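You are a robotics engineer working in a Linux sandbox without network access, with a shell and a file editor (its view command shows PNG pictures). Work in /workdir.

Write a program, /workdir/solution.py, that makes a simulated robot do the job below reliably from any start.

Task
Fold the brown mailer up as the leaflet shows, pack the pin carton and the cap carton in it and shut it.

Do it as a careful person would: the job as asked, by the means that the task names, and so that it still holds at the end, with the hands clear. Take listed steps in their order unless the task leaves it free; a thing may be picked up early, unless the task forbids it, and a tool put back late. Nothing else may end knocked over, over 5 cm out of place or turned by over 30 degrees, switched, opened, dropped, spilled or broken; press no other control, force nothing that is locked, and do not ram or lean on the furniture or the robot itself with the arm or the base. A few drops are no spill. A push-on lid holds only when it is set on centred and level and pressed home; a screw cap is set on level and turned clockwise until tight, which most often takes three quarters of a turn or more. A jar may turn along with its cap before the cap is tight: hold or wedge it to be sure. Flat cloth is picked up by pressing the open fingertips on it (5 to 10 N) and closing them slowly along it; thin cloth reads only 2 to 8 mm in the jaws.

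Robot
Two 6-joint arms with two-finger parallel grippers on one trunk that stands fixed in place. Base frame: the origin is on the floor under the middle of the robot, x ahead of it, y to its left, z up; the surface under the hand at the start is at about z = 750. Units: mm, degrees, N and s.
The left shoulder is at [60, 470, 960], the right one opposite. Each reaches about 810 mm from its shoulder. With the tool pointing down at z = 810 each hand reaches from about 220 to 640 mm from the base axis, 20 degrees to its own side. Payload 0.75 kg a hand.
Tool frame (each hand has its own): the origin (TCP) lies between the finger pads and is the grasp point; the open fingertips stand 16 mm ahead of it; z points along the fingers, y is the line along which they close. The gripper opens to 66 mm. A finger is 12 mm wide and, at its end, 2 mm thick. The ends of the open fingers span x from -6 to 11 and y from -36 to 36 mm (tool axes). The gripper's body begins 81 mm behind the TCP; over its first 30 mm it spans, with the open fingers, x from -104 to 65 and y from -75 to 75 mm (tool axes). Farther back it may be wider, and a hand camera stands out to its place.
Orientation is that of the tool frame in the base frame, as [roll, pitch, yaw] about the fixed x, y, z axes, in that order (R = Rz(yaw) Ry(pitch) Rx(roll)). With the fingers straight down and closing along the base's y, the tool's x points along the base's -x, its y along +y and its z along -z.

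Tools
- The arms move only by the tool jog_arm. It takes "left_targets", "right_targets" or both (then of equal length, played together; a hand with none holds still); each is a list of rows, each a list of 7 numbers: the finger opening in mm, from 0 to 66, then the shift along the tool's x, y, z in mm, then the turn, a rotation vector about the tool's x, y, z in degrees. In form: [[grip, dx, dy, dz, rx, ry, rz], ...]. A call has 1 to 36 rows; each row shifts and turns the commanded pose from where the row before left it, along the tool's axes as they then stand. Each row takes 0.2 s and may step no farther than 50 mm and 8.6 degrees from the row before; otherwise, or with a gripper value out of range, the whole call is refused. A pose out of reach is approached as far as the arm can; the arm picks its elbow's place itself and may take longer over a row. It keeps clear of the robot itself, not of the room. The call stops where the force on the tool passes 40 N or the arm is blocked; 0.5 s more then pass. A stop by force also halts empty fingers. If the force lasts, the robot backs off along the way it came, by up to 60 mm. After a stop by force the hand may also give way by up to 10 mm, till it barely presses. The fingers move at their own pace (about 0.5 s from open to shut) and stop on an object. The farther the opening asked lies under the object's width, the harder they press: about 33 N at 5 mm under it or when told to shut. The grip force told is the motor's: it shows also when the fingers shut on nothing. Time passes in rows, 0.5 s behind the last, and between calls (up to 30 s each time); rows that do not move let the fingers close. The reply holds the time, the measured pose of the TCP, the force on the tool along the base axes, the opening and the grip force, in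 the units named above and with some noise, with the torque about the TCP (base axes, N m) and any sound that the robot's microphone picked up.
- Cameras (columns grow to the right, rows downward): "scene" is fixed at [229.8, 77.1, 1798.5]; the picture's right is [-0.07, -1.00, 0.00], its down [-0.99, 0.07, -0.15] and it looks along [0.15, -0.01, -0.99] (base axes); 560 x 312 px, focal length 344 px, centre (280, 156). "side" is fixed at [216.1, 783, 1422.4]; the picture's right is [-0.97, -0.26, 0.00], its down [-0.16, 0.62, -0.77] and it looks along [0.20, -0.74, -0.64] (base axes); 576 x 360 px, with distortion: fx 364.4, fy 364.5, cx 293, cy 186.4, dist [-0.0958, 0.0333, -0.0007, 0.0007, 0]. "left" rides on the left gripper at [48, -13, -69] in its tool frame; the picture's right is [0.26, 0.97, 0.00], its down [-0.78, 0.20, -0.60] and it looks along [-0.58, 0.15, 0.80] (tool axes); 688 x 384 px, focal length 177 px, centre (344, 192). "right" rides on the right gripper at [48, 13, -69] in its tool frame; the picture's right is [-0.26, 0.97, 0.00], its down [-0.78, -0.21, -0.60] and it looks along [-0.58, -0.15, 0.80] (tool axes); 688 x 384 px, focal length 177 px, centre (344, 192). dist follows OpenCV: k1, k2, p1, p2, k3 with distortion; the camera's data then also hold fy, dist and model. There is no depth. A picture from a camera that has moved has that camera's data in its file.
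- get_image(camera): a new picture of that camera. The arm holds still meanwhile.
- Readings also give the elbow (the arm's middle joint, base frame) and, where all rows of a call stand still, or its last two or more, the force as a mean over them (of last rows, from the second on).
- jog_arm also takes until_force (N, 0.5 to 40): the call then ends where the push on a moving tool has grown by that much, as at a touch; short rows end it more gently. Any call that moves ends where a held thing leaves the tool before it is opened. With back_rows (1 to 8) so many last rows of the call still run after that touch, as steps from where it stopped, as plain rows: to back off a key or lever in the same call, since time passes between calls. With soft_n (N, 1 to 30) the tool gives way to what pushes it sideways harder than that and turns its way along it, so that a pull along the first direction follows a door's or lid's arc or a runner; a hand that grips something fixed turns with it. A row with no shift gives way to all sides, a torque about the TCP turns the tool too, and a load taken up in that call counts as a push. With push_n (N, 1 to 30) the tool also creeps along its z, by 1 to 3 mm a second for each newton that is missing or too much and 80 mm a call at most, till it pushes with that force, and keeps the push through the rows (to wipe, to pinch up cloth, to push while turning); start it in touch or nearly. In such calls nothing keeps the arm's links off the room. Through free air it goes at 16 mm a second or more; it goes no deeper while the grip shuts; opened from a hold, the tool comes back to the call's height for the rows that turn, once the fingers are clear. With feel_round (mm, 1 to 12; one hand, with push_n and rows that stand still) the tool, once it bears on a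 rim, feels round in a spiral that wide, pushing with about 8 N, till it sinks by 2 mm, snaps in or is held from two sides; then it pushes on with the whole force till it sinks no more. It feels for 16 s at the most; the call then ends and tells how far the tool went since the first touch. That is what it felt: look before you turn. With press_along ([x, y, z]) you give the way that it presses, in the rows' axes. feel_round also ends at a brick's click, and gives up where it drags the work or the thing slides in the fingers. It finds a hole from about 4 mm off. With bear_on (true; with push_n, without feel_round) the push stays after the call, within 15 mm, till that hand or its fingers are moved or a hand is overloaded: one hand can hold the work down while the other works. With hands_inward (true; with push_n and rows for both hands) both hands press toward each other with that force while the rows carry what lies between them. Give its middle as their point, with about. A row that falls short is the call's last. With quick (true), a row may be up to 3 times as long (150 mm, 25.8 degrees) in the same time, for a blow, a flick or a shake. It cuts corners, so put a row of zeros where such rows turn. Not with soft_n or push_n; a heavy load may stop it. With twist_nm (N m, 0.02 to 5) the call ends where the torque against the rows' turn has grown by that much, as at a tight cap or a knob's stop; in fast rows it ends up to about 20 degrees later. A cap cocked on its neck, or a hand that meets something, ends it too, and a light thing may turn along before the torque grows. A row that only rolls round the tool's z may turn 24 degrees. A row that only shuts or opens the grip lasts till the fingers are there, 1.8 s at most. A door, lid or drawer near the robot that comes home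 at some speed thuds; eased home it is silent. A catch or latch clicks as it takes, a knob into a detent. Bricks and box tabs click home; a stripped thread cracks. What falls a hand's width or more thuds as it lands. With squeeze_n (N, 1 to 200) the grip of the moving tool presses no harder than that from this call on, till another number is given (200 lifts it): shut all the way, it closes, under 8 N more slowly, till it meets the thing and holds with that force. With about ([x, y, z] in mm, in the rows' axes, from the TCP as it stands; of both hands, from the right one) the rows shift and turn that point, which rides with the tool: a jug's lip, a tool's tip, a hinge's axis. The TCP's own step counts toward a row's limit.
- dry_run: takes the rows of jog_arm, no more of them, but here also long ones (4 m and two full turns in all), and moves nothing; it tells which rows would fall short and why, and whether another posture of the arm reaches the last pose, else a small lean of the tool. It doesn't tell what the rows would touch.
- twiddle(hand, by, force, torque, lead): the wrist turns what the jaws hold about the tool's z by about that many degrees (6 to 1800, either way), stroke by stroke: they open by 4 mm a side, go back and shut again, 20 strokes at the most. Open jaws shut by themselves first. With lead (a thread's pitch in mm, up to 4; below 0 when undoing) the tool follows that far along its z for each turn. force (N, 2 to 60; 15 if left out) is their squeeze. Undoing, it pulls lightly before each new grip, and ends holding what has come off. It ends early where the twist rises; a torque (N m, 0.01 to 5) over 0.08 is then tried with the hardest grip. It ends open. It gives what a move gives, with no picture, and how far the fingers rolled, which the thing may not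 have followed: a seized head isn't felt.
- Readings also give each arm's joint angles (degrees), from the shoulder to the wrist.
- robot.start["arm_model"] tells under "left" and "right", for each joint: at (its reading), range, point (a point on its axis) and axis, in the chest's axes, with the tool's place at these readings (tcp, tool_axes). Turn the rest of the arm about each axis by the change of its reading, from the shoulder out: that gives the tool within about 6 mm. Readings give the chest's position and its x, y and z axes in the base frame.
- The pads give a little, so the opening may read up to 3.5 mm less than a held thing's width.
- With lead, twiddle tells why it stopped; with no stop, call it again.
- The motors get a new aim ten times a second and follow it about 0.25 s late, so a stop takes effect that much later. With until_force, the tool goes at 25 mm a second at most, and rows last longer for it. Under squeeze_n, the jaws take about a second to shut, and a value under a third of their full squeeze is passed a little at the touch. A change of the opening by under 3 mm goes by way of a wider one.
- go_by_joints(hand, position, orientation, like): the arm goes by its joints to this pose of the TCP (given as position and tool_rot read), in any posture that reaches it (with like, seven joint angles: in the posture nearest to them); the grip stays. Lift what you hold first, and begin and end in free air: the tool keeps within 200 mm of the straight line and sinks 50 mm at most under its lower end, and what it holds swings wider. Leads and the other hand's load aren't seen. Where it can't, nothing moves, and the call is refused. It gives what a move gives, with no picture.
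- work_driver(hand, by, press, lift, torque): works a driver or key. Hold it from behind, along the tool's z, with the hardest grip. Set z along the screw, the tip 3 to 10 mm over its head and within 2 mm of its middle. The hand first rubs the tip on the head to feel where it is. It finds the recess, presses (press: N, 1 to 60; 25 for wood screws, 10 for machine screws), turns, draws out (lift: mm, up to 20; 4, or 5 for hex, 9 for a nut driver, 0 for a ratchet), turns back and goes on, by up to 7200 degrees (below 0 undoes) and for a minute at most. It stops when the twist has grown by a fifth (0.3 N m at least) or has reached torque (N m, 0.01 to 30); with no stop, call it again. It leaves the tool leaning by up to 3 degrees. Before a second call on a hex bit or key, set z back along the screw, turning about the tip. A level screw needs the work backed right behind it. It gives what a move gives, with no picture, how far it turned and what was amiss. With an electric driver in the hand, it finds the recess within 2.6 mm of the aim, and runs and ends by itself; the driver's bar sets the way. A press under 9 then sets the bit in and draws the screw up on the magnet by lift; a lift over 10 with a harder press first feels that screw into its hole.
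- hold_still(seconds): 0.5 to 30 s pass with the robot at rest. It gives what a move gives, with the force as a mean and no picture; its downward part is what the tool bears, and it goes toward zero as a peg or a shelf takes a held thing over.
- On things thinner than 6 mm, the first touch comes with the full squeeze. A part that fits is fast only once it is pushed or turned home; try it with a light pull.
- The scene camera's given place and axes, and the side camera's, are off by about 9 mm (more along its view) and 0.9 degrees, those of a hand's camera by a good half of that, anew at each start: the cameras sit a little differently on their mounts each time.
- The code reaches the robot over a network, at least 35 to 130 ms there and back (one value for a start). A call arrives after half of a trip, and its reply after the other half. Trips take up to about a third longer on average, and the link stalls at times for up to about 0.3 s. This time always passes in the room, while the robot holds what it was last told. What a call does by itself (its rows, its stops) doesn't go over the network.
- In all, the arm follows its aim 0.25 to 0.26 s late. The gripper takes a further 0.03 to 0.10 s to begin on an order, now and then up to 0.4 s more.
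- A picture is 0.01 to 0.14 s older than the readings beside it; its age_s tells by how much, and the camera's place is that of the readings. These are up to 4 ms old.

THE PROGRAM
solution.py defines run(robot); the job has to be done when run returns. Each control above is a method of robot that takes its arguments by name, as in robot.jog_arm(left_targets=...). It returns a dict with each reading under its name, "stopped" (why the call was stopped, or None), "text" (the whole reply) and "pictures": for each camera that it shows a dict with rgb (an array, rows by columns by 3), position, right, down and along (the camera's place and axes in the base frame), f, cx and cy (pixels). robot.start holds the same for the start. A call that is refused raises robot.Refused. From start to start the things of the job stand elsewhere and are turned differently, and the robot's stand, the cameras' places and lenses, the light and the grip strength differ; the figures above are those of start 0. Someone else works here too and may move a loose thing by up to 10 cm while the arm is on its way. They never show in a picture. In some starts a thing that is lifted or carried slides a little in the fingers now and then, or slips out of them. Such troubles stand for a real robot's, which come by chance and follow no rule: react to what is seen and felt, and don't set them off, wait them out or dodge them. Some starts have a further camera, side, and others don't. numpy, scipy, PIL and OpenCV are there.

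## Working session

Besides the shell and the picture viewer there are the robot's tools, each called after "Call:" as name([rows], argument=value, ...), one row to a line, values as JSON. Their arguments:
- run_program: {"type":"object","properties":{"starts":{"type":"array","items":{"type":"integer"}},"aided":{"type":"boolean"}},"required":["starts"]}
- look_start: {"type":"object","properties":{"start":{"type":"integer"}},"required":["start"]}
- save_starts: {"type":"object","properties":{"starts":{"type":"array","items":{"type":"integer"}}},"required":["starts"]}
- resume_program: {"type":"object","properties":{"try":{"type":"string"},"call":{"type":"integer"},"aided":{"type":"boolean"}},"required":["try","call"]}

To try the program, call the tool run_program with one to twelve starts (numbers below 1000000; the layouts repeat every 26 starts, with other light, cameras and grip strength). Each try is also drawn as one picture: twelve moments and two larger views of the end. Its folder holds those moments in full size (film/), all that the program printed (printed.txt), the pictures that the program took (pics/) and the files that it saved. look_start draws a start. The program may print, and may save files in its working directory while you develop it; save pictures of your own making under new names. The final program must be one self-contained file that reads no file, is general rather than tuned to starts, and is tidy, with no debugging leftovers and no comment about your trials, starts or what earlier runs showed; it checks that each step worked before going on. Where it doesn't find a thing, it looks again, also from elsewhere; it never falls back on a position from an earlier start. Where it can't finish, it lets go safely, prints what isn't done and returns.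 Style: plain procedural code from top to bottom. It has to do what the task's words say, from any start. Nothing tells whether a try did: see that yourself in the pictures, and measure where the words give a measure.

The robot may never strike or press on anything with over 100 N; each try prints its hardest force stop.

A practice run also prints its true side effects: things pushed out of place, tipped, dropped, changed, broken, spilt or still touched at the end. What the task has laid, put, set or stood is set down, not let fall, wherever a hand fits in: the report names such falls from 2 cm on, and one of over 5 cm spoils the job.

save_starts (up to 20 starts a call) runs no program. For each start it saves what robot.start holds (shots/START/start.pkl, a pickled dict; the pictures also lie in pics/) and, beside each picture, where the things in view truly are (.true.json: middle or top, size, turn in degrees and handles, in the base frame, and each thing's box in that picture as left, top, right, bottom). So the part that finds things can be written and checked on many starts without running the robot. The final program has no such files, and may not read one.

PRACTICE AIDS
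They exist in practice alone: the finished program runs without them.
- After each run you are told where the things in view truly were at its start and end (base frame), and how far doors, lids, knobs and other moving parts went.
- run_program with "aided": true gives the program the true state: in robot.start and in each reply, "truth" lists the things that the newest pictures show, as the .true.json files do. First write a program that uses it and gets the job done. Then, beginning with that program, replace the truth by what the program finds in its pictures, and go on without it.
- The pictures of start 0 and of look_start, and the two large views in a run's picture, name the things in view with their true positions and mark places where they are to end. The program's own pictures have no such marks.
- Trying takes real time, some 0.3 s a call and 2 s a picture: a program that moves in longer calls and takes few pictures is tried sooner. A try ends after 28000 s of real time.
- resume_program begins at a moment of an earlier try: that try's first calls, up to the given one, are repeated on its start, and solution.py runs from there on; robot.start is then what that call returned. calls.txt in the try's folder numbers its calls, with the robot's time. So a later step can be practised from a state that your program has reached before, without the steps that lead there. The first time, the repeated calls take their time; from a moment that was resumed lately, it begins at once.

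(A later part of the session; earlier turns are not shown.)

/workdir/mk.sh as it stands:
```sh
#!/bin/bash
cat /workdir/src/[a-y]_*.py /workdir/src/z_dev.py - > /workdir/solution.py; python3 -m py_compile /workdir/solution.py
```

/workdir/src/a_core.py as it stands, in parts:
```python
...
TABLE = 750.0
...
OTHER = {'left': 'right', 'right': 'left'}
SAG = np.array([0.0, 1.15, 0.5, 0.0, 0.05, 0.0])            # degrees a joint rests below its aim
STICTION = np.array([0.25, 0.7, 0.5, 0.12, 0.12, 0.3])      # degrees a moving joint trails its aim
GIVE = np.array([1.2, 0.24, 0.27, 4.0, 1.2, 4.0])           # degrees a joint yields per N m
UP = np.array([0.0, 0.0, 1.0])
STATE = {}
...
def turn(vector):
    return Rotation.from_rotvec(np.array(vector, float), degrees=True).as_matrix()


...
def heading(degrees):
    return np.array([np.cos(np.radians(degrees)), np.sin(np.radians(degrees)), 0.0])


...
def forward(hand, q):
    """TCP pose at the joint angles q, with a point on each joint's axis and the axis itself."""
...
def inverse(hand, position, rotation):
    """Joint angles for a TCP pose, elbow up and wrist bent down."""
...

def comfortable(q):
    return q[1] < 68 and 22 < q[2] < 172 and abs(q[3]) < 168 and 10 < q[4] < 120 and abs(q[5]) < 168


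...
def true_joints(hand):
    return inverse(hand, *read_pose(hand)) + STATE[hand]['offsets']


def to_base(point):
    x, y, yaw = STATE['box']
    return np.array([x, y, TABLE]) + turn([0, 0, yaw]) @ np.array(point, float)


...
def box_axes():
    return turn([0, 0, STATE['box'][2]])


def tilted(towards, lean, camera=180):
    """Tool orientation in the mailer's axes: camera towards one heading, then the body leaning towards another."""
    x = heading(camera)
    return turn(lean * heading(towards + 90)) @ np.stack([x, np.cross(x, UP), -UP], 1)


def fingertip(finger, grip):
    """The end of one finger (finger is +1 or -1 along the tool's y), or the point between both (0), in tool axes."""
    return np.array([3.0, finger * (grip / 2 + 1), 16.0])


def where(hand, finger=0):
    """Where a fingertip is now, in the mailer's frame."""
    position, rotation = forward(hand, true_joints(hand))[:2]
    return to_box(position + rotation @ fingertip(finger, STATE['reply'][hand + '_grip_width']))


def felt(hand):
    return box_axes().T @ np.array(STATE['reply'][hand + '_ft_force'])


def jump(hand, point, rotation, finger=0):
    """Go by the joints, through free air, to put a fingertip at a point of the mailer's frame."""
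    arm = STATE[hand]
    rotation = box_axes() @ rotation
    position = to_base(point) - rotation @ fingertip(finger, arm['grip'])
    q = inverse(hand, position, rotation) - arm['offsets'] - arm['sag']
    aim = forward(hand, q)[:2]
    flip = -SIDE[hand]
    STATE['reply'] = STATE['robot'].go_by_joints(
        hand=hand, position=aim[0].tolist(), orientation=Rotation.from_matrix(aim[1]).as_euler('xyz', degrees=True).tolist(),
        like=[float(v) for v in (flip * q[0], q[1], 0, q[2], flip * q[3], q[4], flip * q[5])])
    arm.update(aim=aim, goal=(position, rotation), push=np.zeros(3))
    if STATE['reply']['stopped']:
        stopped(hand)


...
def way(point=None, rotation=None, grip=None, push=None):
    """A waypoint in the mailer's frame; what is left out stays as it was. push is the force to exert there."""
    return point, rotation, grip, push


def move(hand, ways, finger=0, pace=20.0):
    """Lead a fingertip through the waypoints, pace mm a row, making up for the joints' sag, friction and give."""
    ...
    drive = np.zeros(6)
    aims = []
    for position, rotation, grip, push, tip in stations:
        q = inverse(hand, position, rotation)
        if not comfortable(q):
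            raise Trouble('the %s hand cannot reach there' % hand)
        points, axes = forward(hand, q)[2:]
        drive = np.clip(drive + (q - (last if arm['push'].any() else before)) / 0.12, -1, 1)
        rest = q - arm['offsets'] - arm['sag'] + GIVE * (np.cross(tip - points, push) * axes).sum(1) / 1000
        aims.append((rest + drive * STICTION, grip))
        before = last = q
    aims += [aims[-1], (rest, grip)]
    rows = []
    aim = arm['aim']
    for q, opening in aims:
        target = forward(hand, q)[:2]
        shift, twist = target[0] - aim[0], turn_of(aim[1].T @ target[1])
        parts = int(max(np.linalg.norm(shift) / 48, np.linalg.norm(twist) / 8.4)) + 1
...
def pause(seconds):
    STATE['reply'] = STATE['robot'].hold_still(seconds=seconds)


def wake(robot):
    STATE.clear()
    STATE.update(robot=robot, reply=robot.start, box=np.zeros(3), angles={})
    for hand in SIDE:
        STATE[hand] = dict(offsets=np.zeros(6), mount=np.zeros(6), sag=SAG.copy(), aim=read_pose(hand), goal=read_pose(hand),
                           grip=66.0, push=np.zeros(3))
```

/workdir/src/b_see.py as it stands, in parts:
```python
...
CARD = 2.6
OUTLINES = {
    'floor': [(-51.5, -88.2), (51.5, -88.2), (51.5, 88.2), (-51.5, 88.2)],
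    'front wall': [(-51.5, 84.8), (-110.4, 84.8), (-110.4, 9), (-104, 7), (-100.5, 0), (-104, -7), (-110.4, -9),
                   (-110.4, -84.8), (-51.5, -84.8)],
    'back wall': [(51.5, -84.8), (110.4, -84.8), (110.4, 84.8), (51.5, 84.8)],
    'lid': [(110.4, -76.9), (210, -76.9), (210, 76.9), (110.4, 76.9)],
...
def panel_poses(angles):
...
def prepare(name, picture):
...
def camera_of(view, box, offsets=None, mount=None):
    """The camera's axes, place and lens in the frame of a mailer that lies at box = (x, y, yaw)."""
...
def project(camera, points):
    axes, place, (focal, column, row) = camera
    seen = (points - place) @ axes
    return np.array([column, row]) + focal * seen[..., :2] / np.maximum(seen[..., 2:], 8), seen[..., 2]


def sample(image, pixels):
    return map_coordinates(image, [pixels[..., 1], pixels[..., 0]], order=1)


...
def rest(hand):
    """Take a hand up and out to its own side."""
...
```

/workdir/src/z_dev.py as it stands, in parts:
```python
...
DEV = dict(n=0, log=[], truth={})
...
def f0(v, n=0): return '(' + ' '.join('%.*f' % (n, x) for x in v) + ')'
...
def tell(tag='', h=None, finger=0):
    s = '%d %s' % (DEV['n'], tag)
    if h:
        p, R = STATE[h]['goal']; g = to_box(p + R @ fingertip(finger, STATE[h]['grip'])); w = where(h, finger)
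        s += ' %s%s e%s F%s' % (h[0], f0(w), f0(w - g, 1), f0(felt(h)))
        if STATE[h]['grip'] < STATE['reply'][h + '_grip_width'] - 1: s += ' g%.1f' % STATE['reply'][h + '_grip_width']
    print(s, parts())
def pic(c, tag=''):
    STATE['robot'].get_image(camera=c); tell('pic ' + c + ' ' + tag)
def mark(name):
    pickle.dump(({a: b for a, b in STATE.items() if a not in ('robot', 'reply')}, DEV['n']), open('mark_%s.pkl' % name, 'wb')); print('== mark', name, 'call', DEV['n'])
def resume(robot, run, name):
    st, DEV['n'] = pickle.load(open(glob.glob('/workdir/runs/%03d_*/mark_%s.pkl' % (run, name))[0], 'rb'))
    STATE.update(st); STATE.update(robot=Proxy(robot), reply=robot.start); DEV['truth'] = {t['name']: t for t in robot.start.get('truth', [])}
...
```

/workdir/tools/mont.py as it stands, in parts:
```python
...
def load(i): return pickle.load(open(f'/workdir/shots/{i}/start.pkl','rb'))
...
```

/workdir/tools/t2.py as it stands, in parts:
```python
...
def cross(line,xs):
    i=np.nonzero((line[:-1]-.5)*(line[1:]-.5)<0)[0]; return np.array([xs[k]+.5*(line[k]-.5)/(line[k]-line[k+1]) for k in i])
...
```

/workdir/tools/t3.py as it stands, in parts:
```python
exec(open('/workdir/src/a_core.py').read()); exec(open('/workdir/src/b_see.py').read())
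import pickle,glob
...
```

View /workdir/view/a.png

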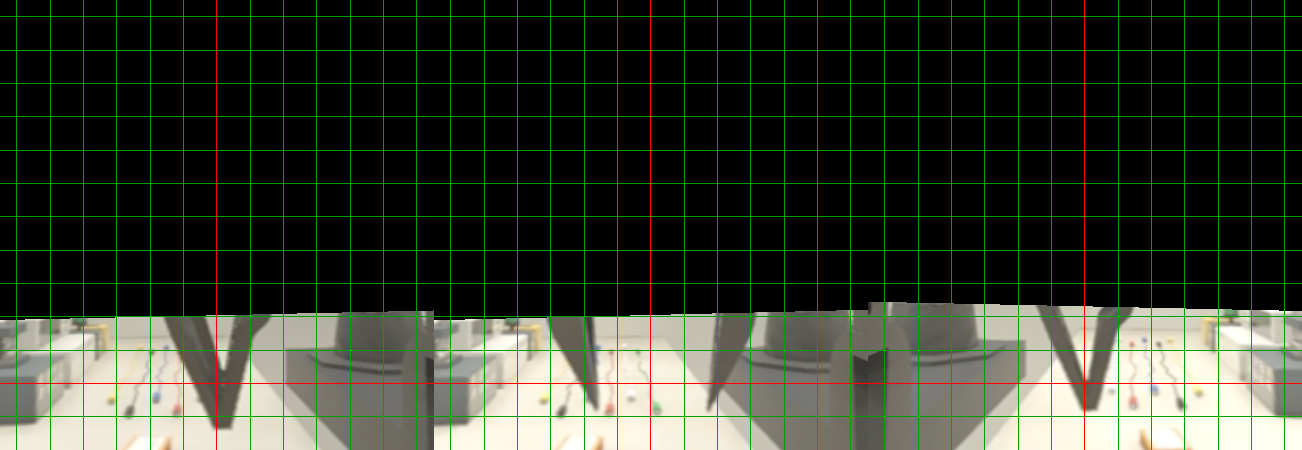

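```bash
cd /workdir; python3 - <<'E'
s=open('src/a_core.py').read()
s=s.replace("""SAG = np.array([0.0, 1.15, 0.5, 0.0, 0.05, 0.0])            # degrees a joint rests below its aim
STICTION = np.array([0.25, 0.7, 0.5, 0.12, 0.12, 0.3])      # degrees a moving joint trails its aim
GIVE = np.array([1.2, 0.24, 0.27, 4.0, 1.2, 4.0])           # degrees a joint yields per N m
""","""GIVE = np.array([1.2, 0.22, 0.23, 4.0, 1.2, 4.0])           # degrees a joint yields per N m
""")
s=s.replace('''def comfortable(q):''','''def slack(hand, q):
    """How far each joint sags from its aim under the arm's weight, and how far it trails when moving, in degrees."""
    position, _, points, axes = forward(hand, q)
    elbow, wrist = points[2], points[3]
    weights = [(7.8, (points[0] + elbow) / 2), (7.4, (elbow + wrist) / 2), (7.8, (wrist + position) / 2 - 15 * axes[5])]
    at_shoulder, at_elbow = (sum(weight * np.cross(UP, centre - points[joint]) @ axes[joint] / 1000
                                 for weight, centre in weights[joint - 1:]) for joint in (1, 2))
    return (np.array([0, 0.171 * at_shoulder, 0.15 * at_elbow, 0, 0.05, 0]),
            np.array([0.25, 0.1 * at_shoulder, 0.15 * at_elbow, 0.12, 0.12, 0.3]))


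def comfortable(q):''')
s=s.replace("q = inverse(hand, position, rotation) - arm['offsets'] - arm['sag']\n","q = inverse(hand, position, rotation)\n    q = q - arm['offsets'] - slack(hand, q)[0]\n")
s=s.replace("rest = q - arm['offsets'] - arm['sag'] +","sag, trail = slack(hand, q)\n        rest = q - arm['offsets'] - sag +").replace("drive * STICTION","drive * trail").replace(" sag=SAG.copy(),","")
open('src/a_core.py','w').write(s)
exec(s); print(slack('right',np.array([60,29,93,0,59,68.])))
E
./mk.sh <<'E'
def trial(robot):
    resume(robot,17,'cal')
    rest('right')
    jump('left',(0,130,170),tilted(90,50,90))
    for cam in(180,-90,0):
        jump('right',(0,-170,150),tilted(0,0,cam)); pic('left')
    move('right',[way(grip=0)]); jump('right',(0,-170,150),tilted(0,0,-90)); pic('left')
    rest('left')
    jump('right',(0,-100,100),tilted(-90,30,180))
    for p in[(0,-100,60),(0,-60,40),(30,-100,40),(-60,-200,30),(-60,-200,15),(-60,-190,15),(60,-50,15)]:
        d,dr=move('right',[way(p)],pace=10); tell('mv','right')
E
```

```text
(array([0.        , 1.14467031, 0.43713129, 0.        , 0.05      ,
       0.        ]), array([0.25      , 0.66939784, 0.43713129, 0.12      , 0.12      ,
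       0.3       ]))
```

Call:
resume_program(try="017_start5", call=23, aided=true)

```text
start 5: the program ran to its end; ended at 67 s after 20 calls; force stops 0; side effects: none; picture: runs/018_start5/film.png
truly, at the start (base frame, mm): brown mailer middle [347.0, 13.0, 751.0], turned -97.0 degrees; pin carton middle [307.0, 330.0, 758.0], turned -135.0 degrees; brown mailer inside top [351.0, 13.0, 753.0], turned -97.0 degrees; cap carton middle [402.0, -326.0, 759.0], turned 80.0 degrees; brown mailer right inner wall middle [324.0, -168.0, 751.0], turned to -0.0 degrees (shut 90.0, open 0.0); brown mailer right wall top middle [328.0, -136.0, 751.0], turned to -0.0 degrees (shut 90.0, open 0.0); brown mailer left outer wall middle [363.0, 130.0, 751.0], turned to -0.0 degrees (shut 90.0, open 0.0); brown mailer right back ear middle [412.0, -103.0, 751.0], turned to 0.0 degrees (shut 90.0, open 0.0); brown mailer left front ear middle [282.0, 130.0, 751.0], turned to -0.0 degrees (shut 90.0, open 0.0); brown mailer right outer wall middle [332.0, -104.0, 751.0], turned to -0.0 degrees (shut 90.0, open 0.0); brown mailer left wall top middle [367.0, 163.0, 751.0], turned to -0.0 degrees (shut 90.0, open 0.0); brown mailer left inner wall middle [371.0, 195.0, 751.0], turned to -0.0 degrees (shut 90.0, open 0.0); brown mailer left back ear middle [440.0, 110.0, 751.0], turned to 0.0 degrees (shut 90.0, open 0.0); brown mailer right lid wing middle [494.0, -105.0, 751.0], turned to 0.0 degrees (shut 90.0, open 0.0); brown mailer front wall middle [267.0, 24.0, 751.0], turned to 0.0 degrees (shut 90.0, open 0.0); brown mailer right front ear middle [255.0, -83.0, 751.0], turned to -0.0 degrees (shut 90.0, open 0.0)
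truly, at the end (base frame, mm): brown mailer middle [347.0, 13.0, 751.0], turned -97.0 degrees; pin carton middle [307.0, 330.0, 758.0], turned -135.0 degrees; brown mailer inside top [351.0, 13.0, 753.0], turned -97.0 degrees; cap carton middle [402.0, -326.0, 759.0], turned 80.0 degrees; brown mailer right back ear middle [412.0, -103.0, 751.0], turned to 0.0 degrees (shut 90.0, open 0.0); brown mailer back wall middle [428.0, 3.0, 751.0], turned to -0.0 degrees (shut 90.0, open 0.0); brown mailer right outer wall middle [332.0, -104.0, 751.0], turned to -0.0 degrees (shut 90.0, open 0.0); brown mailer right lid wing middle [494.0, -105.0, 751.0], turned to 0.0 degrees (shut 90.0, open 0.0); brown mailer right wall top middle [328.0, -136.0, 751.0], turned to -0.0 degrees (shut 90.0, open 0.0); brown mailer lid middle [507.0, -7.0, 751.0], turned to -0.0 degrees (shut 90.0, open 0.0); brown mailer right inner wall middle [324.0, -168.0, 751.0], turned to -0.0 degrees (shut 90.0, open 0.0); brown mailer right front ear middle [255.0, -83.0, 751.0], turned to -0.0 degrees (shut 90.0, open 0.0); brown mailer front wall middle [267.0, 24.0, 751.0], turned to 0.0 degrees (shut 90.0, open 0.0); brown mailer left back ear middle [440.0, 110.0, 751.0], turned to 0.0 degrees (shut 90.0, open 0.0); brown mailer tuck flap middle [582.0, -17.0, 751.0], turned to -0.0 degrees (shut 90.0, open 0.0); brown mailer left lid wing middle [519.0, 90.0, 751.0], turned to 0.0 degrees (shut 90.0, open 0.0)
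truly, parts that move: brown mailer right inner wall turns from 90 (shut) to 0 (open) degrees: -0 at the start, -0 to -0 on the way, -0 at the end; brown mailer right wall top turns from 90 (shut) to 0 (open) degrees: -0 at the start, -0 to -0 on the way, -0 at the end; brown mailer left outer wall turns from 90 (shut) to 0 (open) degrees: -0 at the start, -0 to -0 on the way, -0 at the end; brown mailer right back ear turns from 90 (shut) to 0 (open) degrees: 0 at the start, 0 to 0 on the way, 0 at the end; brown mailer left front ear turns from 90 (shut) to 0 (open) degrees: -0 at the start, -0 to -0 on the way, -0 at the end; brown mailer right outer wall turns from 90 (shut) to 0 (open) degrees: -0 at the start, -0 to -0 on the way, -0 at the end; brown mailer left wall top turns from 90 (shut) to 0 (open) degrees: -0 at the start, -0 to -0 on the way, -0 at the end; brown mailer left inner wall turns from 90 (shut) to 0 (open) degrees: -0 at the start, -0 to -0 on the way, -0 at the end
27 pic left  [-3 0 1 y0] 
29 pic left  [-3 0 1 y0] 
31 pic left  [-3 0 1 y0] 
34 pic left  [-3 0 1 y0] 
37 mv r(-0 -100 61) e(-0.3 0.2 0.6) F(1 1 -1) [-3 0 1 y0] 
38 mv r(-1 -61 41) e(-0.8 -0.6 0.8) F(-1 -1 -0) [-3 0 1 y0] 
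39 mv r(31 -101 40) e(1.2 -0.6 -0.2) F(0 1 -1) [-3 0 1 y0] 
40 mv r(-59 -200 29) e(1.0 0.1 -1.1) F(1 1 -2) [-3 0 1 y0] 
41 mv r(-60 -200 15) e(0.2 -0.3 0.3) F(-1 0 -0) [-3 0 1 y0] 
42 mv r(-63 -194 13) e(-2.7 -3.5 -2.0) F(-1 -1 -0) [-3 0 1 y0] 
43 mv r(59 -51 15) e(-1.4 -0.9 -0.2) F(-1 -0 -0) [-3 0 1 y0]
```

```bash
cd /workdir; cat > tools/t3.py <<'E'
exec(open('/workdir/src/a_core.py').read()); exec(open('/workdir/src/b_see.py').read())
import pickle,glob
ims=[]
for n in(27,29,34):
    r,S=pickle.load(open(f'/workdir/runs/018_start5/p{n}_left.pkl','rb')); STATE.update(S); v=prepare('left',r['pictures']['left']); cam=camera_of(v,np.zeros(3))
    L=pickle.load(open('/workdir/runs/018_start5/log.pkl','rb')); STATE['reply']=[l for l in L if l[0]<n][-1][3]
    p,R=forward('right',true_joints('right'))[:2]; k=0 if n==27 else 1
    U,Z=np.meshgrid(np.arange(-130,130,.6),np.arange(-230,40,.6)); P=p-[0,0,TABLE]+U[...,None]*R[:,k]+Z[...,None]*R[:,2]
    px=project(cam,P)[0]; im=np.stack([sample(v['smooth'][...,c],px) for c in(2,1,0)],-1); im=(255*(np.clip(im,0,255)/255)**.5).astype(np.uint8).copy()
    for u in range(-120,130,20): cv2.line(im,(int((u+130)/.6),0),(int((u+130)/.6),500),(0,0,255) if u==0 else (0,160,0),1)
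    for z in range(-220,40,20): cv2.line(im,(0,int((z+230)/.6)),(500,int((z+230)/.6)),(0,0,255) if z==0 else (0,160,0),1)
    ims.append(im); print((cam[1]+[0,0,TABLE]-p)@R)
cv2.imwrite('/workdir/view/a.png',np.hstack(ims))
E
python3 tools/t3.py
```

```text
[ 10.05651665 399.84293917 -18.38201008]
[-395.92809833   18.8782746   -16.8103709 ]
[-395.66599094    6.96968173  -17.17797141]
```

View /workdir/view/a.png

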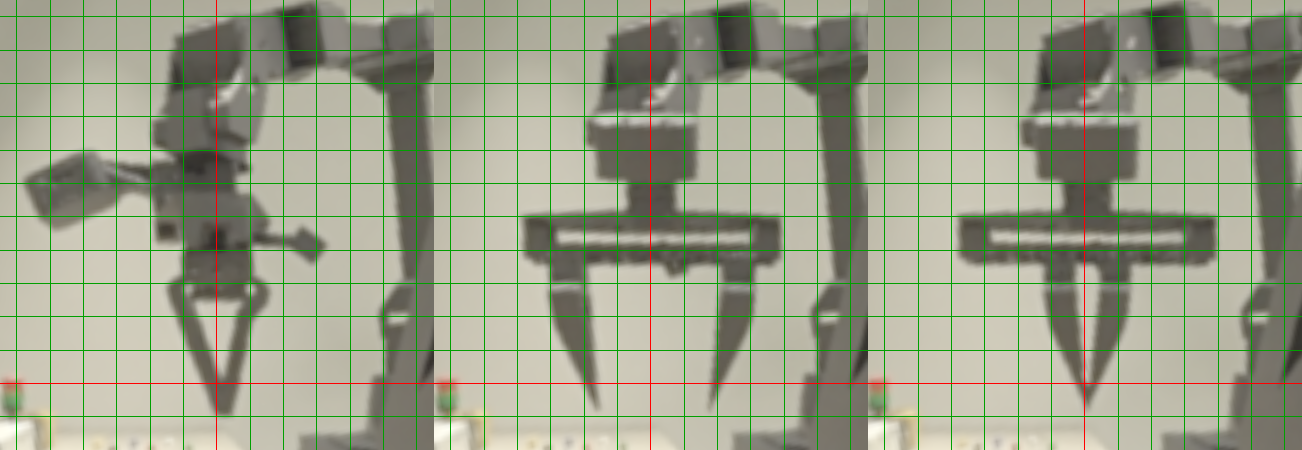

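```bash
cd /workdir
cat > tools/clear.py <<'E'
exec(open('/workdir/src/a_core.py').read()); exec(open('/workdir/src/b_see.py').read())
np.set_printoptions(suppress=True,precision=0,linewidth=150)
def boxpts(x,y,z,st=6):
    g=[np.linspace(a,b,max(2,int(abs(b-a)/st)+1)) for a,b in(x,y,z)]; return np.stack(np.meshgrid(*g),-1).reshape(-1,3)
def body(g):
    B={}
    for s in(1,-1):
        P=np.vstack([boxpts((np.interp(z,[-52,16],[-25,0]),np.interp(z,[-52,-35,16],[28,20,9])),(s*(g/2+np.interp(z,[-50,16],[6,0])),s*(g/2+np.interp(z,[-55,-20,16],[27,17,2]))),(z,z),4) for z in range(-72,17,4)])
        B['f%+d'%s]=P[P[:,2]<-4]; B['t%+d'%s]=P[P[:,2]>=-4]
    B['rail']=boxpts((-20,22),(-76,76),(-102,-72)); B['cam']=boxpts((22,65),(-22,22),(-92,-72)); B['dummy']=boxpts((-110,-62),(-22,22),(-138,-93))
    B['motor']=boxpts((-62,28),(-32,32),(-160,-100),10)
    return B
def plate_dist(P,outline):
    o=np.array(outline,float); a=o; b=np.roll(o,-1,0); d=b-a; q=P[:,None,:2]-a
    t=np.clip((q*d).sum(-1)/(d*d).sum(-1),0,1); e=np.linalg.norm(q-t[...,None]*d,axis=-1).min(1)
    cr=((a[:,1]>P[:,None,1])!=(b[:,1]>P[:,None,1]))&(P[:,None,0]<a[:,0]+d[:,0]*(P[:,None,1]-a[:,1])/np.where(d[:,1]==0,1e-9,d[:,1]))
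    return np.hypot(np.where(cr.sum(1)%2,0,e),np.maximum(np.abs(P[:,2]-1.3)-1.3,0))
def A(**k):
    n={'f':'front wall','b':'back wall','lid':'lid','tuck':'tuck flap'}; o={}
    for s in('left','right'):
        for a,b in dict(w='wing',be='back ear',fe='front ear',out='outer wall',top='wall top',inn='inner wall').items(): n[s[0].upper()+a]=s+' '+b
    for a,v in k.items():
        for t in([a] if a in n else['L'+a,'R'+a]): o[n[t]]=v
    return o
def placed(point,R,grip,finger): 
    p=np.array(point,float)-R@fingertip(finger,grip); return p,{k:v@R.T+p for k,v in body(grip).items()}
def check(tag,hand,point,R,grip=0,finger=0,ang={},other=None,xs=((345,0,0),(406,0,0)),lim=10):
    p,B=placed(point,R,grip,finger); s=tag+' '
    for bx in xs:
        STATE['box']=np.array(bx,float); q=inverse(hand,to_base(p),box_axes()@R); s+=('' if comfortable(q) else 'BAD')+str(q[1:])
    poses=panel_poses(ang); hits=[]
    for k,P in B.items():
        act=k[0]=='t' and (finger==0 or int(k[1:])==finger)
        if P[:,2].min()<lim and not act: hits.append('%s/table %d'%(k,P[:,2].min()))
        W=P@turn([0,0,xs[0][2]]).T+[xs[0][0],0,0]; d=np.hypot(np.maximum(W[:,0]-140,0),np.maximum(W[:,2]-85,0)).min()
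        if d<lim+10: hits.append('%s/robot %d'%(k,d))
        for n,o in OUTLINES.items():
            if poses[n][0][2,2]>.999 and abs(poses[n][1][2])<1: continue
            d=plate_dist((P-poses[n][1])@poses[n][0],o).min()
            if d<lim and not (act and d>2): hits.append('%s/%s %d'%(k,n.replace('left ','L').replace('right ','R'),d))
    if other:
        from scipy.spatial import cKDTree
        d=cKDTree(np.vstack(list(placed(*other)[1].values()))).query(np.vstack(list(B.values())))[0].min(); 
        if d<60: hits.append('other %d'%d)
    print(s,'; '.join(hits))
def arc(hinge,d,r,th,off=0):
    th=np.radians(th); d=np.array([*d,0.]); return np.array([*hinge,1.3])+r*(np.cos(th)*d+np.sin(th)*UP)+off*(np.sin(th)*d-np.cos(th)*UP)
E
cat > tools/t4.py <<'E'
exec(open('/workdir/tools/clear.py').read())
for az,l,c in((90,50,180),(105,50,180),(90,50,90),(100,45,100),(135,40,135),(150,50,180)):
    for th in(120,140): check(f'hold {az} {l} {c} th{th}','left',(-25,60,3),tilted(az,l,c),ang=A(b=th))
check('peel ear','right',(76,-131,1),tilted(-90,45),66,-1)
for th,az,l in((0,-90,55),(30,-80,55),(60,-70,55),(90,-70,55),(120,-80,50),(140,-90,45)):
    check(f'push {th}','right',arc((51.5,-72),(1,0),45,th,5),tilted(az,l),0,0,A(b=th,Rbe=max(0,50-th/2)))
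    check(f'   cam-90','right',arc((51.5,-72),(1,0),45,th,5),tilted(az,l,az),0,0,A(b=th,Rbe=max(0,50-th/2)))
E
python3 tools/t4.py
```

```text
hold 90 50 180 th120 [  37.  117. -109.   36.   58.][ 42. 106. -94.  38.  45.] f+1/table 9; f-1/Lwing 1; rail/table 1; rail/lid 1; rail/Lwing 0; motor/Lwing 2
hold 90 50 180 th140 [  37.  117. -109.   36.   58.][ 42. 106. -94.  38.  45.] f+1/table 9; f+1/Lback ear 9; f-1/lid 4; f-1/Lwing 0; rail/table 1; rail/Lwing 0; cam/Lwing 0
hold 105 50 180 th120 [  35.  123. -140.   32.   87.][  39.  113. -122.   30.   73.] f+1/table 7; rail/table 0; rail/lid 6; rail/Lwing 5; motor/Lwing 3
hold 105 50 180 th140 [  35.  123. -140.   32.   87.][  39.  113. -122.   30.   73.] f+1/table 7; f+1/Lwing 8; f-1/lid 7; f-1/Lwing 0; rail/table 0; rail/lid 3; rail/tuck flap 5; rail/Lwing 0; motor/Lwing 7
hold 90 50 90 th120 [  37.  117. -109.   36.  148.][ 41. 106. -94.  38. 135.] f+1/table 9; f+1/Lwing 1; f-1/table 9; rail/Lwing 0; dummy/lid 8; dummy/tuck flap 0; dummy/Lwing 0; motor/Lwing 0
hold 90 50 90 th140 [  37.  117. -109.   36.  148.][ 41. 106. -94.  38. 135.] f+1/table 9; f+1/lid 4; f+1/Lwing 0; f-1/table 9; f-1/Lwing 0; rail/Lwing 0
hold 100 45 100 th120 [  34.  120. -121.   26.  147.][  38.  109. -101.   27.  131.] f+1/Lwing 6; rail/Lwing 0; dummy/lid 2; dummy/tuck flap 0; dummy/Lwing 0; motor/Lwing 0
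hold 100 45 100 th140 [  34.  120. -121.   26.  147.][  38.  109. -101.   27.  131.] f+1/lid 4; f+1/Lwing 0; f-1/lid 9; f-1/Lwing 0; rail/Lwing 0; motor/Lwing 7
hold 135 40 135 th120 [  32.  119.  131.   15. -146.]BAD[  35.  112.  137.    9. -144.] dummy/lid 0; dummy/tuck flap 0; dummy/Lwing 0; motor/Lwing 5
hold 135 40 135 th140 [  32.  119.  131.   15. -146.]BAD[  35.  112.  137.    9. -144.] f+1/lid 3; f+1/Lwing 0; f-1/lid 1; f-1/Lwing 0; rail/lid 6; rail/tuck flap 8; rail/Lwing 0; motor/tuck flap 0; motor/Lwing 9
hold 150 50 180 th120 BAD[ 36. 120. 119.  34. 178.]BAD[  38.  114.  125.   29. -180.] f+1/table 6
hold 150 50 180 th140 BAD[ 36. 120. 119.  34. 178.]BAD[  38.  114.  125.   29. -180.] f+1/table 6; f-1/lid 8; f-1/Lwing 8; rail/lid 6; rail/tuck flap 1; motor/tuck flap 7
peel ear [ 38. 103.  74.  39. -31.][ 45.  88.  64.  45. -21.] 
push 0 [ 49.  95.  89.  45. -44.][ 56.  78.  78.  49. -31.] f+1/Rback ear 0; t+1/Rback ear 1; f-1/table 0; f-1/Rback ear 0; t-1/Rback ear 0; rail/table -15
   cam-90 [  48.   95.   89.   45. -134.][  55.   79.   78.   48. -121.] f+1/table 0; f+1/Rback ear 0; t+1/Rback ear 0; f-1/table 0; f-1/Rback ear 0; t-1/Rback ear 0; cam/table -4
push 30 [ 49.  89.  76.  53. -27.][ 57.  70.  68.  59. -16.] f+1/back wall 5; f+1/lid 7; f+1/Rwing 0; f+1/Rback ear 1; t+1/back wall 0; t+1/lid 0; t+1/Rwing 0; t+1/Rback ear 0; f-1/back wall 7; f-1/Rwing 1; f-1/Rback ear 0; t-1/back wall 0; t-1/Rback ear 0; rail/table 5
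   cam-90 [  48.   89.   76.   53. -127.][  56.   71.   68.   58. -116.] f+1/back wall 8; f+1/Rback ear 0; t+1/back wall 0; t+1/Rback ear 0; f-1/back wall 5; f-1/lid 9; f-1/Rwing 0; f-1/Rback ear 0; t-1/back wall 0; t-1/lid 1; t-1/Rwing 0; t-1/Rback ear 0; rail/Rwing 5
push 60 [ 49.  84.  67.  61. -14.][58. 64. 61. 68. -5.] f+1/back wall 5; f+1/lid 6; f+1/Rwing 0; f+1/Rback ear 3; t+1/back wall 0; t+1/lid 1; t+1/Rwing 0; t+1/Rback ear 0; f-1/back wall 7; f-1/Rwing 6; f-1/Rback ear 0; t-1/back wall 0; t-1/Rback ear 0; rail/Rwing 0
   cam-90 [  48.   85.   67.   61. -124.][  57.   65.   62.   68. -115.] f+1/back wall 5; f+1/lid 8; f+1/Rwing 0; f+1/Rback ear 0; t+1/back wall 0; t+1/Rwing 1; t+1/Rback ear 0; f-1/back wall 6; f-1/lid 5; f-1/Rwing 0; f-1/Rback ear 7; t-1/back wall 0; t-1/lid 1; t-1/Rwing 0; rail/Rwing 0
push 90 [ 45.  90.  69.  60. -16.][53. 72. 63. 66. -7.] f+1/back wall 7; f+1/lid 7; f+1/Rwing 0; f+1/Rback ear 7; t+1/back wall 0; t+1/lid 1; t+1/Rwing 0; t+1/Rback ear 0; f-1/back wall 8; f-1/Rwing 6; f-1/Rback ear 0; t-1/back wall 0; t-1/Rback ear 0; cam/Rwing 4
   cam-90 [  44.   91.   69.   60. -126.][  52.   73.   63.   66. -117.] f+1/back wall 7; f+1/lid 9; f+1/Rwing 0; f+1/Rback ear 1; t+1/back wall 0; t+1/Rwing 0; t+1/Rback ear 0; rail/Rwing 9
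push 120 [ 37. 103.  76.  46. -26.][ 44.  88.  67.  51. -17.] f+1/back wall 9; f+1/Rwing 6; t+1/back wall 0; f-1/back wall 9; f-1/Rwing 6; f-1/Rback ear 0; t-1/back wall 0; t-1/Rback ear 0; cam/Rwing 6
   cam-90 [  37.  103.   76.   46. -126.][  44.   89.   68.   51. -117.] f+1/back wall 9; f+1/Rwing 4; f+1/Rback ear 0; t+1/back wall 0; t+1/Rback ear 0; t-1/back wall 1; rail/Rwing 7
push 140 [ 33. 110.  83.  34. -33.][ 39.  97.  71.  39. -23.] t+1/back wall 0; f-1/Rwing 8; f-1/Rback ear 4; t-1/back wall 0; t-1/Rback ear 0
   cam-90 [  33.  110.   83.   34. -123.][  39.   97.   71.   38. -113.] f+1/Rwing 7; f+1/Rback ear 4; t+1/back wall 0; t+1/Rback ear 1; t-1/back wall 0
```

```bash
cd /workdir; cat >> tools/clear.py <<'E'
def signed(P,poses,names):
    return min(plate_dist((P-poses[n][1])@poses[n][0],OUTLINES[n]).min() for n in names)
def scan(tag,hand,cases,azs,leans,cams,grip=0,finger=0,skip=(),xs=((345,0,0),(406,0,0)),top=4,other=None,cap=30):
    """cases: list of (point, angles)"""
    from scipy.spatial import cKDTree
    B=body(grip); P0=np.vstack([v[::3] for k,v in B.items() if k[0]!='t' or (finger and int(k[1:])!=finger)]); out=[]
    Pt=np.vstack([v[::3] for k,v in B.items() if k[0] not in 'tf'])
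    T=cKDTree(np.vstack(list(placed(*other)[1].values()))) if other else None
    for az in azs:
      for l in leans:
        for c in cams:
            R=tilted(az,l,c); m=cap; ok=True
            for point,ang in cases:
                p=np.array(point,float)-R@fingertip(finger,grip)
                for bx in xs:
                    STATE['box']=np.array(bx,float); q=inverse(hand,to_base(p),box_axes()@R); ok&=comfortable(q) and q[4]>18 and q[2]>32
                if not ok: break
                P=P0@R.T+p; poses=panel_poses(ang); names=[n for n in OUTLINES if n not in skip and not(poses[n][0][2,2]>.999 and abs(poses[n][1][2])<1)]
                W=P+[xs[0][0],0,0]
                m=min(m,(Pt@R.T+p)[:,2].min()-3,np.hypot(np.maximum(W[:,0]-140,0),np.maximum(W[:,2]-85,0)).min()-5,signed(P,poses,names) if names else 99,T.query(P)[0].min()-10 if T else 99)
            if ok: out.append((round(m),az,l,c))
    print(tag,sorted(out,key=lambda x:(-x[0],x[2]))[:top])
E
cat > tools/t4.py <<'E'
exec(open('/workdir/tools/clear.py').read())
scan('hold','left',[((-28,55,3),A(b=t)) for t in(115,122,128,134,140)],(135,150,165,180),(40,45,50,55),range(-180,180,30),top=8)
for th in(15,30,50,70,90,115,140):
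    scan(f'push {th}','right',[(arc((51.5,-72),(1,0),45,th,4),A(b=th))],range(-110,-20,15),(35,45,55,65,75),(180,-135,-90,-45),skip=('right back ear','back wall'))
scan('hold2','left',[((18,58,3),A(b=84,f=t)) for t in(115,128,140)],(75,90,105,120),(25,35,45,55),range(-180,180,30),top=8)
scan('front peel','right',[((-112,-45,1),A(b=84))],(180,-160,-140),(15,25,35),(90,-90),66,1,top=8)
E
python3 tools/t4.py
```

```text
hold [(3, 150, 50, -90), (0, 150, 40, -180), (0, 150, 40, -120), (0, 150, 40, -90), (0, 150, 40, -60), (0, 150, 40, -30), (0, 150, 40, 60), (0, 150, 40, 90)]
push 15 [(14, -110, 35, 180), (14, -110, 35, -135), (14, -110, 35, -45), (14, -110, 45, 180)]
push 30 [(11, -110, 55, 180), (11, -110, 55, -90), (10, -110, 45, 180), (10, -110, 45, -90)]
push 50 [(6, -110, 65, -135), (5, -110, 55, 180), (5, -110, 55, -90), (4, -110, 45, 180)]
push 70 [(3, -110, 65, -135), (3, -110, 65, -45), (3, -95, 75, -135), (2, -110, 65, 180)]
push 90 [(6, -50, 55, 180), (6, -50, 55, -90), (5, -65, 75, -90), (4, -65, 65, 180)]
push 115 [(16, -50, 65, -90), (14, -50, 55, 180), (14, -50, 55, -90), (13, -50, 65, -135)]
push 140 [(23, -35, 45, 180), (23, -35, 45, -135), (23, -35, 45, -45), (22, -35, 35, -135)]
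hold2 [(3, 90, 45, -180), (1, 75, 25, -180), (1, 90, 45, -90), (1, 90, 45, 90), (0, 75, 25, -150), (0, 75, 25, -120), (0, 75, 25, -90), (0, 75, 25, -60)]
front peel [(27, -140, 15, -90), (23, -160, 15, -90), (22, 180, 15, -90), (12, -140, 25, -90), (4, -160, 25, -90), (2, 180, 25, -90), (-5, 180, 25, 90), (-5, -160, 25, 90)]
```

```bash
cd /workdir; cat > src/c_fold.py <<'E'

# ---------------------------------------------------------------- folding

def on_flap(crease, outwards, radius, angle, behind=0.0):
    """A point of a flap that is hinged on the table at crease and lay towards outwards; behind is off its outer face."""
    out, angle = heading(outwards), np.radians(angle)
    return (np.array([*crease, CARD / 2]) + radius * (np.cos(angle) * out + np.sin(angle) * UP)
            + behind * (np.sin(angle) * out - np.cos(angle) * UP))


def hold(hand, spot, rotation, force=16):
    """Press the shut fingers on the card, so that it stays put while the other hand folds."""
    back = -rotation[:, 2]
    spot = np.array([*spot, CARD])
    move(hand, [way(spot + 30 * UP, rotation, 0)], pace=35)
    move(hand, [way(spot + 6 * UP)], pace=12)
    move(hand, [way(spot, push=-force * UP)], pace=3)


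def let_go(hand, rise=40):
    move(hand, [way(push=np.zeros(3)), way(where(hand) + rise * UP)], pace=12)


def peel(hand, crease, outwards, length, rotation, top):
    """Lift a flat flap by friction: the lower fingertip slides along the table, leans on its edge and rises."""
    out = heading(outwards)
    finger = -1 if rotation[2, 1] > 0 else 1
    edge = np.array([*crease, 1.0]) + (length + 1) * out
    move(hand, [way(edge + 10 * out + 30 * UP, rotation, 66)], finger, pace=35)
    move(hand, [way(edge + 10 * out + 6 * UP)], finger, pace=12)
    move(hand, [way(edge + 9 * out, push=-3 * UP)], finger, pace=3)
    tell('down', hand, finger)
    bias = (where(hand, finger)[2] - 1) * UP
    move(hand, [way(edge + bias, push=-2 * UP - 1.5 * out), way(push=-1.5 * UP - 4 * out)], finger, pace=3)
    tell('edge', hand, finger)
    for angles in np.array_split(np.arange(4, top + 1, 4), 3):
        move(hand, [way(on_flap(crease, outwards, length + 1, angle) + bias, push=2.5 * (on_flap((0, 0), outwards, -1, angle) - CARD / 2 * UP))
                for angle in angles], finger, pace=5)
        tell('lift%d' % angles[-1], hand, finger)
    return finger

E
./mk.sh <<'E'
def trial(robot):
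    resume(robot,17,'cal')
    rest('right')
    jump('left',(150,60,90),tilted(90,40))
    hold('left',(160,20),tilted(90,40)); tell('hold','left')
    R=tilted(-90,45)
    jump('right',(173,-160,70),R,-1); pic('right')
    f=peel('right',(173,-76.9),-90,49.5,R,60)
    pause(2); pic('right')
    move('right',[way(push=(0,0,0)),way((173,-150,45))],f); tell('off','right',f); tell('hold','left')
    mark('wing')
E
```

```text
(no output)
```

Call:
resume_program(try="017_start5", call=23, aided=true)

```text
start 5: the program ran to its end; ended at 60 s after 17 calls; force stops 0; side effects: sample mailer lid is still touched; picture: runs/019_start5/film.png
truly, at the start (base frame, mm): brown mailer middle [347.0, 13.0, 751.0], turned -97.0 degrees; pin carton middle [307.0, 330.0, 758.0], turned -135.0 degrees; brown mailer inside top [351.0, 13.0, 753.0], turned -97.0 degrees; cap carton middle [402.0, -326.0, 759.0], turned 80.0 degrees; brown mailer right inner wall middle [324.0, -168.0, 751.0], turned to -0.0 degrees (shut 90.0, open 0.0); brown mailer right wall top middle [328.0, -136.0, 751.0], turned to -0.0 degrees (shut 90.0, open 0.0); brown mailer left outer wall middle [363.0, 130.0, 751.0], turned to -0.0 degrees (shut 90.0, open 0.0); brown mailer right back ear middle [412.0, -103.0, 751.0], turned to 0.0 degrees (shut 90.0, open 0.0); brown mailer left front ear middle [282.0, 130.0, 751.0], turned to -0.0 degrees (shut 90.0, open 0.0); brown mailer right outer wall middle [332.0, -104.0, 751.0], turned to -0.0 degrees (shut 90.0, open 0.0); brown mailer left wall top middle [367.0, 163.0, 751.0], turned to -0.0 degrees (shut 90.0, open 0.0); brown mailer left inner wall middle [371.0, 195.0, 751.0], turned to -0.0 degrees (shut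 90.0, open 0.0); brown mailer left back ear middle [440.0, 110.0, 751.0], turned to 0.0 degrees (shut 90.0, open 0.0); brown mailer right lid wing middle [494.0, -105.0, 751.0], turned to 0.0 degrees (shut 90.0, open 0.0); brown mailer front wall middle [267.0, 24.0, 751.0], turned to 0.0 degrees (shut 90.0, open 0.0); brown mailer right front ear middle [255.0, -83.0, 751.0], turned to -0.0 degrees (shut 90.0, open 0.0)
truly, at the end (base frame, mm): brown mailer middle [348.0, 14.0, 752.0], turned -97.0 degrees; pin carton middle [307.0, 330.0, 758.0], turned -135.0 degrees; brown mailer inside top [352.0, 13.0, 753.0], turned -97.0 degrees; cap carton middle [402.0, -326.0, 759.0], turned 80.0 degrees; brown mailer lid middle [507.0, -7.0, 751.0], turned to 0.0 degrees (shut 90.0, open 0.0); brown mailer left lid wing middle [520.0, 90.0, 752.0], turned to 0.2 degrees (shut 90.0, open 0.0); brown mailer tuck flap middle [582.0, -17.0, 751.0], turned to 0.1 degrees (shut 90.0, open 0.0); brown mailer back wall middle [428.0, 3.0, 751.0], turned to -0.0 degrees (shut 90.0, open 0.0); brown mailer right lid wing middle [494.0, -105.0, 752.0], turned to 0.3 degrees (shut 90.0, open 0.0); brown mailer left back ear middle [440.0, 110.0, 752.0], turned to 0.1 degrees (shut 90.0, open 0.0); brown mailer right back ear middle [413.0, -103.0, 752.0], turned to 0.1 degrees (shut 90.0, open 0.0); brown mailer left outer wall middle [363.0, 131.0, 752.0], turned to 0.0 degrees (shut 90.0, open 0.0); brown mailer right wall top middle [328.0, -136.0, 752.0], turned to -0.0 degrees (shut 90.0, open 0.0); brown mailer right outer wall middle [332.0, -103.0, 752.0], turned to -0.0 degrees (shut 90.0, open 0.0); brown mailer right inner wall middle [324.0, -168.0, 752.0], turned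 to -0.0 degrees (shut 90.0, open 0.0); brown mailer left wall top middle [367.0, 163.0, 752.0], turned to -0.0 degrees (shut 90.0, open 0.0)
truly, parts that move: brown mailer right inner wall turns from 90 (shut) to 0 (open) degrees: -0 at the start, -0 to -0 on the way, -0 at the end; brown mailer right wall top turns from 90 (shut) to 0 (open) degrees: -0 at the start, -0 to -0 on the way, -0 at the end; brown mailer left outer wall turns from 90 (shut) to 0 (open) degrees: -0 at the start, -0 to -0 on the way, 0 at the end; brown mailer right back ear turns from 90 (shut) to 0 (open) degrees: 0 at the start, 0 to 0.1 on the way, 0.1 at the end; brown mailer left front ear turns from 90 (shut) to 0 (open) degrees: -0 at the start, -0 to -0 on the way, -0 at the end; brown mailer right outer wall turns from 90 (shut) to 0 (open) degrees: -0 at the start, -0 to -0 on the way, -0 at the end; brown mailer left wall top turns from 90 (shut) to 0 (open) degrees: -0 at the start, -0 to -0 on the way, -0 at the end; brown mailer left inner wall turns from 90 (shut) to 0 (open) degrees: -0 at the start, -0 to -0 on the way, -0 at the end
28 hold l(159 22 5) e(-0.7 2.0 2.6) F(0 -2 20) [-3 0 2 y0] 
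30 pic right  [-3 0 2 y0] 
33 down r(172 -140 -1) e(-1.2 -3.6 -2.3) F(-2 -1 4) [-2 0 2 y0] 
34 edge r(174 -128 -1) e(0.7 -0.9 0.1) F(-1 -6 0) [-3 1 2 y0] 
35 lift20 r(164 -114 17) e(-8.9 10.0 0.4) F(1 2 -1) [-3 1 2 y0] 
36 lift40 r(165 -110 29) e(-8.2 5.5 -2.7) F(-0 -1 -0) [-3 1 2 y0] 
37 lift60 r(167 -100 38) e(-6.4 1.7 -4.2) F(-1 -0 1) [-3 1 2 y0] 
39 pic right  [-3 1 2 y0] 
40 off r(174 -151 44) e(1.4 -0.6 -1.2) F(3 2 -2) [-3 1 2 y0] 
40 hold l(159 22 5) e(-0.6 2.2 2.7) F(-1 -2 21) [-3 1 2 y0] 
== mark wing call 40
```

```bash
cd /workdir; ./mk.sh <<'E'
def trial(robot):
    resume(robot,17,'cal')
    rest('right')
    jump('left',(150,60,90),tilted(90,40))
    hold('left',(160,20),tilted(90,40))
    jump('right',(173,-160,70),tilted(-90,45),-1); pic('right')
    h='right'; out=heading(-90); edge=np.array([173,-127.4,1]); f=-1
    for lean,F in((45,4),(45,7),(30,4),(15,4),(15,2)):
        move(h,[way(edge+10*out+20*UP,tilted(-90,lean),66)],f,35); move(h,[way(edge+10*out+6*UP)],f,12)
        move(h,[way(edge+9*out,push=-3*UP)],f,3); z=where(h,f)[2]; b=(z-1)*UP
        move(h,[way(edge+b,push=-2*UP-1.5*out),way(push=-1.5*UP-F*out)],f,3); tell(f'lean{lean} F{F} z{z:.1f}',h,f)
        for dz in(2,5):
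            move(h,[way(edge+b+dz*UP,push=-F*out)],f,1); w=where(h,f); print('     ',f0(w,1),f0(felt(h)),DEV['truth']['brown mailer right lid wing']['now'],end='')
        print()
        move(h,[way(edge+10*out+8*UP,push=(0,0,0))],f,5)
E
```

```text
(no output)
```

Call:
resume_program(try="017_start5", call=23, aided=true)

```text
start 5: the program ran to its end; ended at 99 s after 42 calls; force stops 0; side effects: sample mailer lid is still touched; picture: runs/020_start5/film.png
truly, at the start (base frame, mm): brown mailer middle [347.0, 13.0, 751.0], turned -97.0 degrees; pin carton middle [307.0, 330.0, 758.0], turned -135.0 degrees; brown mailer inside top [351.0, 13.0, 753.0], turned -97.0 degrees; cap carton middle [402.0, -326.0, 759.0], turned 80.0 degrees; brown mailer right inner wall middle [324.0, -168.0, 751.0], turned to -0.0 degrees (shut 90.0, open 0.0); brown mailer right wall top middle [328.0, -136.0, 751.0], turned to -0.0 degrees (shut 90.0, open 0.0); brown mailer left outer wall middle [363.0, 130.0, 751.0], turned to -0.0 degrees (shut 90.0, open 0.0); brown mailer right back ear middle [412.0, -103.0, 751.0], turned to 0.0 degrees (shut 90.0, open 0.0); brown mailer left front ear middle [282.0, 130.0, 751.0], turned to -0.0 degrees (shut 90.0, open 0.0); brown mailer right outer wall middle [332.0, -104.0, 751.0], turned to -0.0 degrees (shut 90.0, open 0.0); brown mailer left wall top middle [367.0, 163.0, 751.0], turned to -0.0 degrees (shut 90.0, open 0.0); brown mailer left inner wall middle [371.0, 195.0, 751.0], turned to -0.0 degrees (shut 90.0, open 0.0); brown mailer left back ear middle [440.0, 110.0, 751.0], turned to 0.0 degrees (shut 90.0, open 0.0); brown mailer right lid wing middle [494.0, -105.0, 751.0],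 turned to 0.0 degrees (shut 90.0, open 0.0); brown mailer front wall middle [267.0, 24.0, 751.0], turned to 0.0 degrees (shut 90.0, open 0.0); brown mailer right front ear middle [255.0, -83.0, 751.0], turned to -0.0 degrees (shut 90.0, open 0.0)
truly, at the end (base frame, mm): brown mailer middle [349.0, 15.0, 752.0], turned -97.0 degrees; pin carton middle [307.0, 330.0, 758.0], turned -135.0 degrees; brown mailer inside top [353.0, 15.0, 753.0], turned -97.0 degrees; cap carton middle [402.0, -326.0, 759.0], turned 80.0 degrees; brown mailer lid middle [508.0, -5.0, 751.0], turned to 0.0 degrees (shut 90.0, open 0.0); brown mailer right lid wing middle [496.0, -103.0, 752.0], turned to 1.3 degrees (shut 90.0, open 0.0); brown mailer left lid wing middle [521.0, 93.0, 752.0], turned to 0.3 degrees (shut 90.0, open 0.0); brown mailer tuck flap middle [583.0, -14.0, 751.0], turned to 0.1 degrees (shut 90.0, open 0.0); brown mailer back wall middle [430.0, 5.0, 751.0], turned to -0.1 degrees (shut 90.0, open 0.0); brown mailer right back ear middle [414.0, -101.0, 752.0], turned to 0.1 degrees (shut 90.0, open 0.0); brown mailer left back ear middle [441.0, 112.0, 752.0], turned to 0.1 degrees (shut 90.0, open 0.0); brown mailer right outer wall middle [334.0, -102.0, 752.0], turned to -0.0 degrees (shut 90.0, open 0.0); brown mailer right wall top middle [330.0, -134.0, 752.0], turned to -0.0 degrees (shut 90.0, open 0.0); brown mailer left outer wall middle [364.0, 132.0, 752.0], turned to 0.0 degrees (shut 90.0, open 0.0); brown mailer right inner wall middle [326.0, -166.0, 752.0], turned to -0.0 degrees (shut 90.0, open 0.0); brown mailer left wall top middle [368.0, 165.0, 752.0], turned to -0.0 degrees (shut 90.0, open 0.0)
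truly, parts that move: brown mailer right inner wall turns from 90 (shut) to 0 (open) degrees: -0 at the start, -0 to -0 on the way, -0 at the end; brown mailer right wall top turns from 90 (shut) to 0 (open) degrees: -0 at the start, -0 to -0 on the way, -0 at the end; brown mailer left outer wall turns from 90 (shut) to 0 (open) degrees: -0 at the start, -0 to -0 on the way, 0 at the end; brown mailer right back ear turns from 90 (shut) to 0 (open) degrees: 0 at the start, 0 to 0.1 on the way, 0.1 at the end; brown mailer left front ear turns from 90 (shut) to 0 (open) degrees: -0 at the start, -0 to -0 on the way, -0 at the end; brown mailer right outer wall turns from 90 (shut) to 0 (open) degrees: -0 at the start, -0 to -0 on the way, -0 at the end; brown mailer left wall top turns from 90 (shut) to 0 (open) degrees: -0 at the start, -0 to -0 on the way, -0 at the end; brown mailer left inner wall turns from 90 (shut) to 0 (open) degrees: -0 at the start, -0 to -0 on the way, -0 at the end
30 pic right  [-3 0 2 y0] 
34 lean45 F4 z-1.4 r(174 -128 -1) e(0.6 -0.8 0.2) F(0 -6 2) [-2 0 2 y0] 
      (173.8 -127.9 -0.6) (1 -7 -1) 0.7      (174.0 -127.7 3.2) (1 -6 -1) 4.9
41 lean45 F7 z-1.1 r(172 -127 -1) e(-1.0 0.3 0.4) F(-0 -12 1) [-3 2 2 y0] 
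      (172.3 -126.4 0.1) (1 -11 -1) 1.8      (173.0 -125.5 4.0) (2 -11 -0) 6.5
48 lean30 F4 z-1.6 r(170 -126 -2) e(-2.8 1.3 -0.0) F(-1 -7 -0) [-2 2 2 y0] 
      (169.9 -125.8 -1.4) (2 -6 -1) 0.3      (170.1 -126.0 1.4) (3 -7 -1) 3.3
55 lean15 F4 z-1.6 r(171 -126 -2) e(-2.4 1.2 -0.1) F(-0 -8 2) [-2 2 2 y0] Rlidw=1
      (170.6 -126.2 -1.4) (3 -6 -1) 1.4      (170.6 -126.2 0.3) (1 -6 -2) 3.5
62 lean15 F2 z-1.4 r(171 -126 -2) e(-2.2 1.0 -0.2) F(-0 -4 0) [-2 2 2 y0] 
      (170.8 -126.4 -1.2) (-0 -3 -1) 0.8      (170.7 -126.5 1.6) (1 -3 -2) 4.1
```

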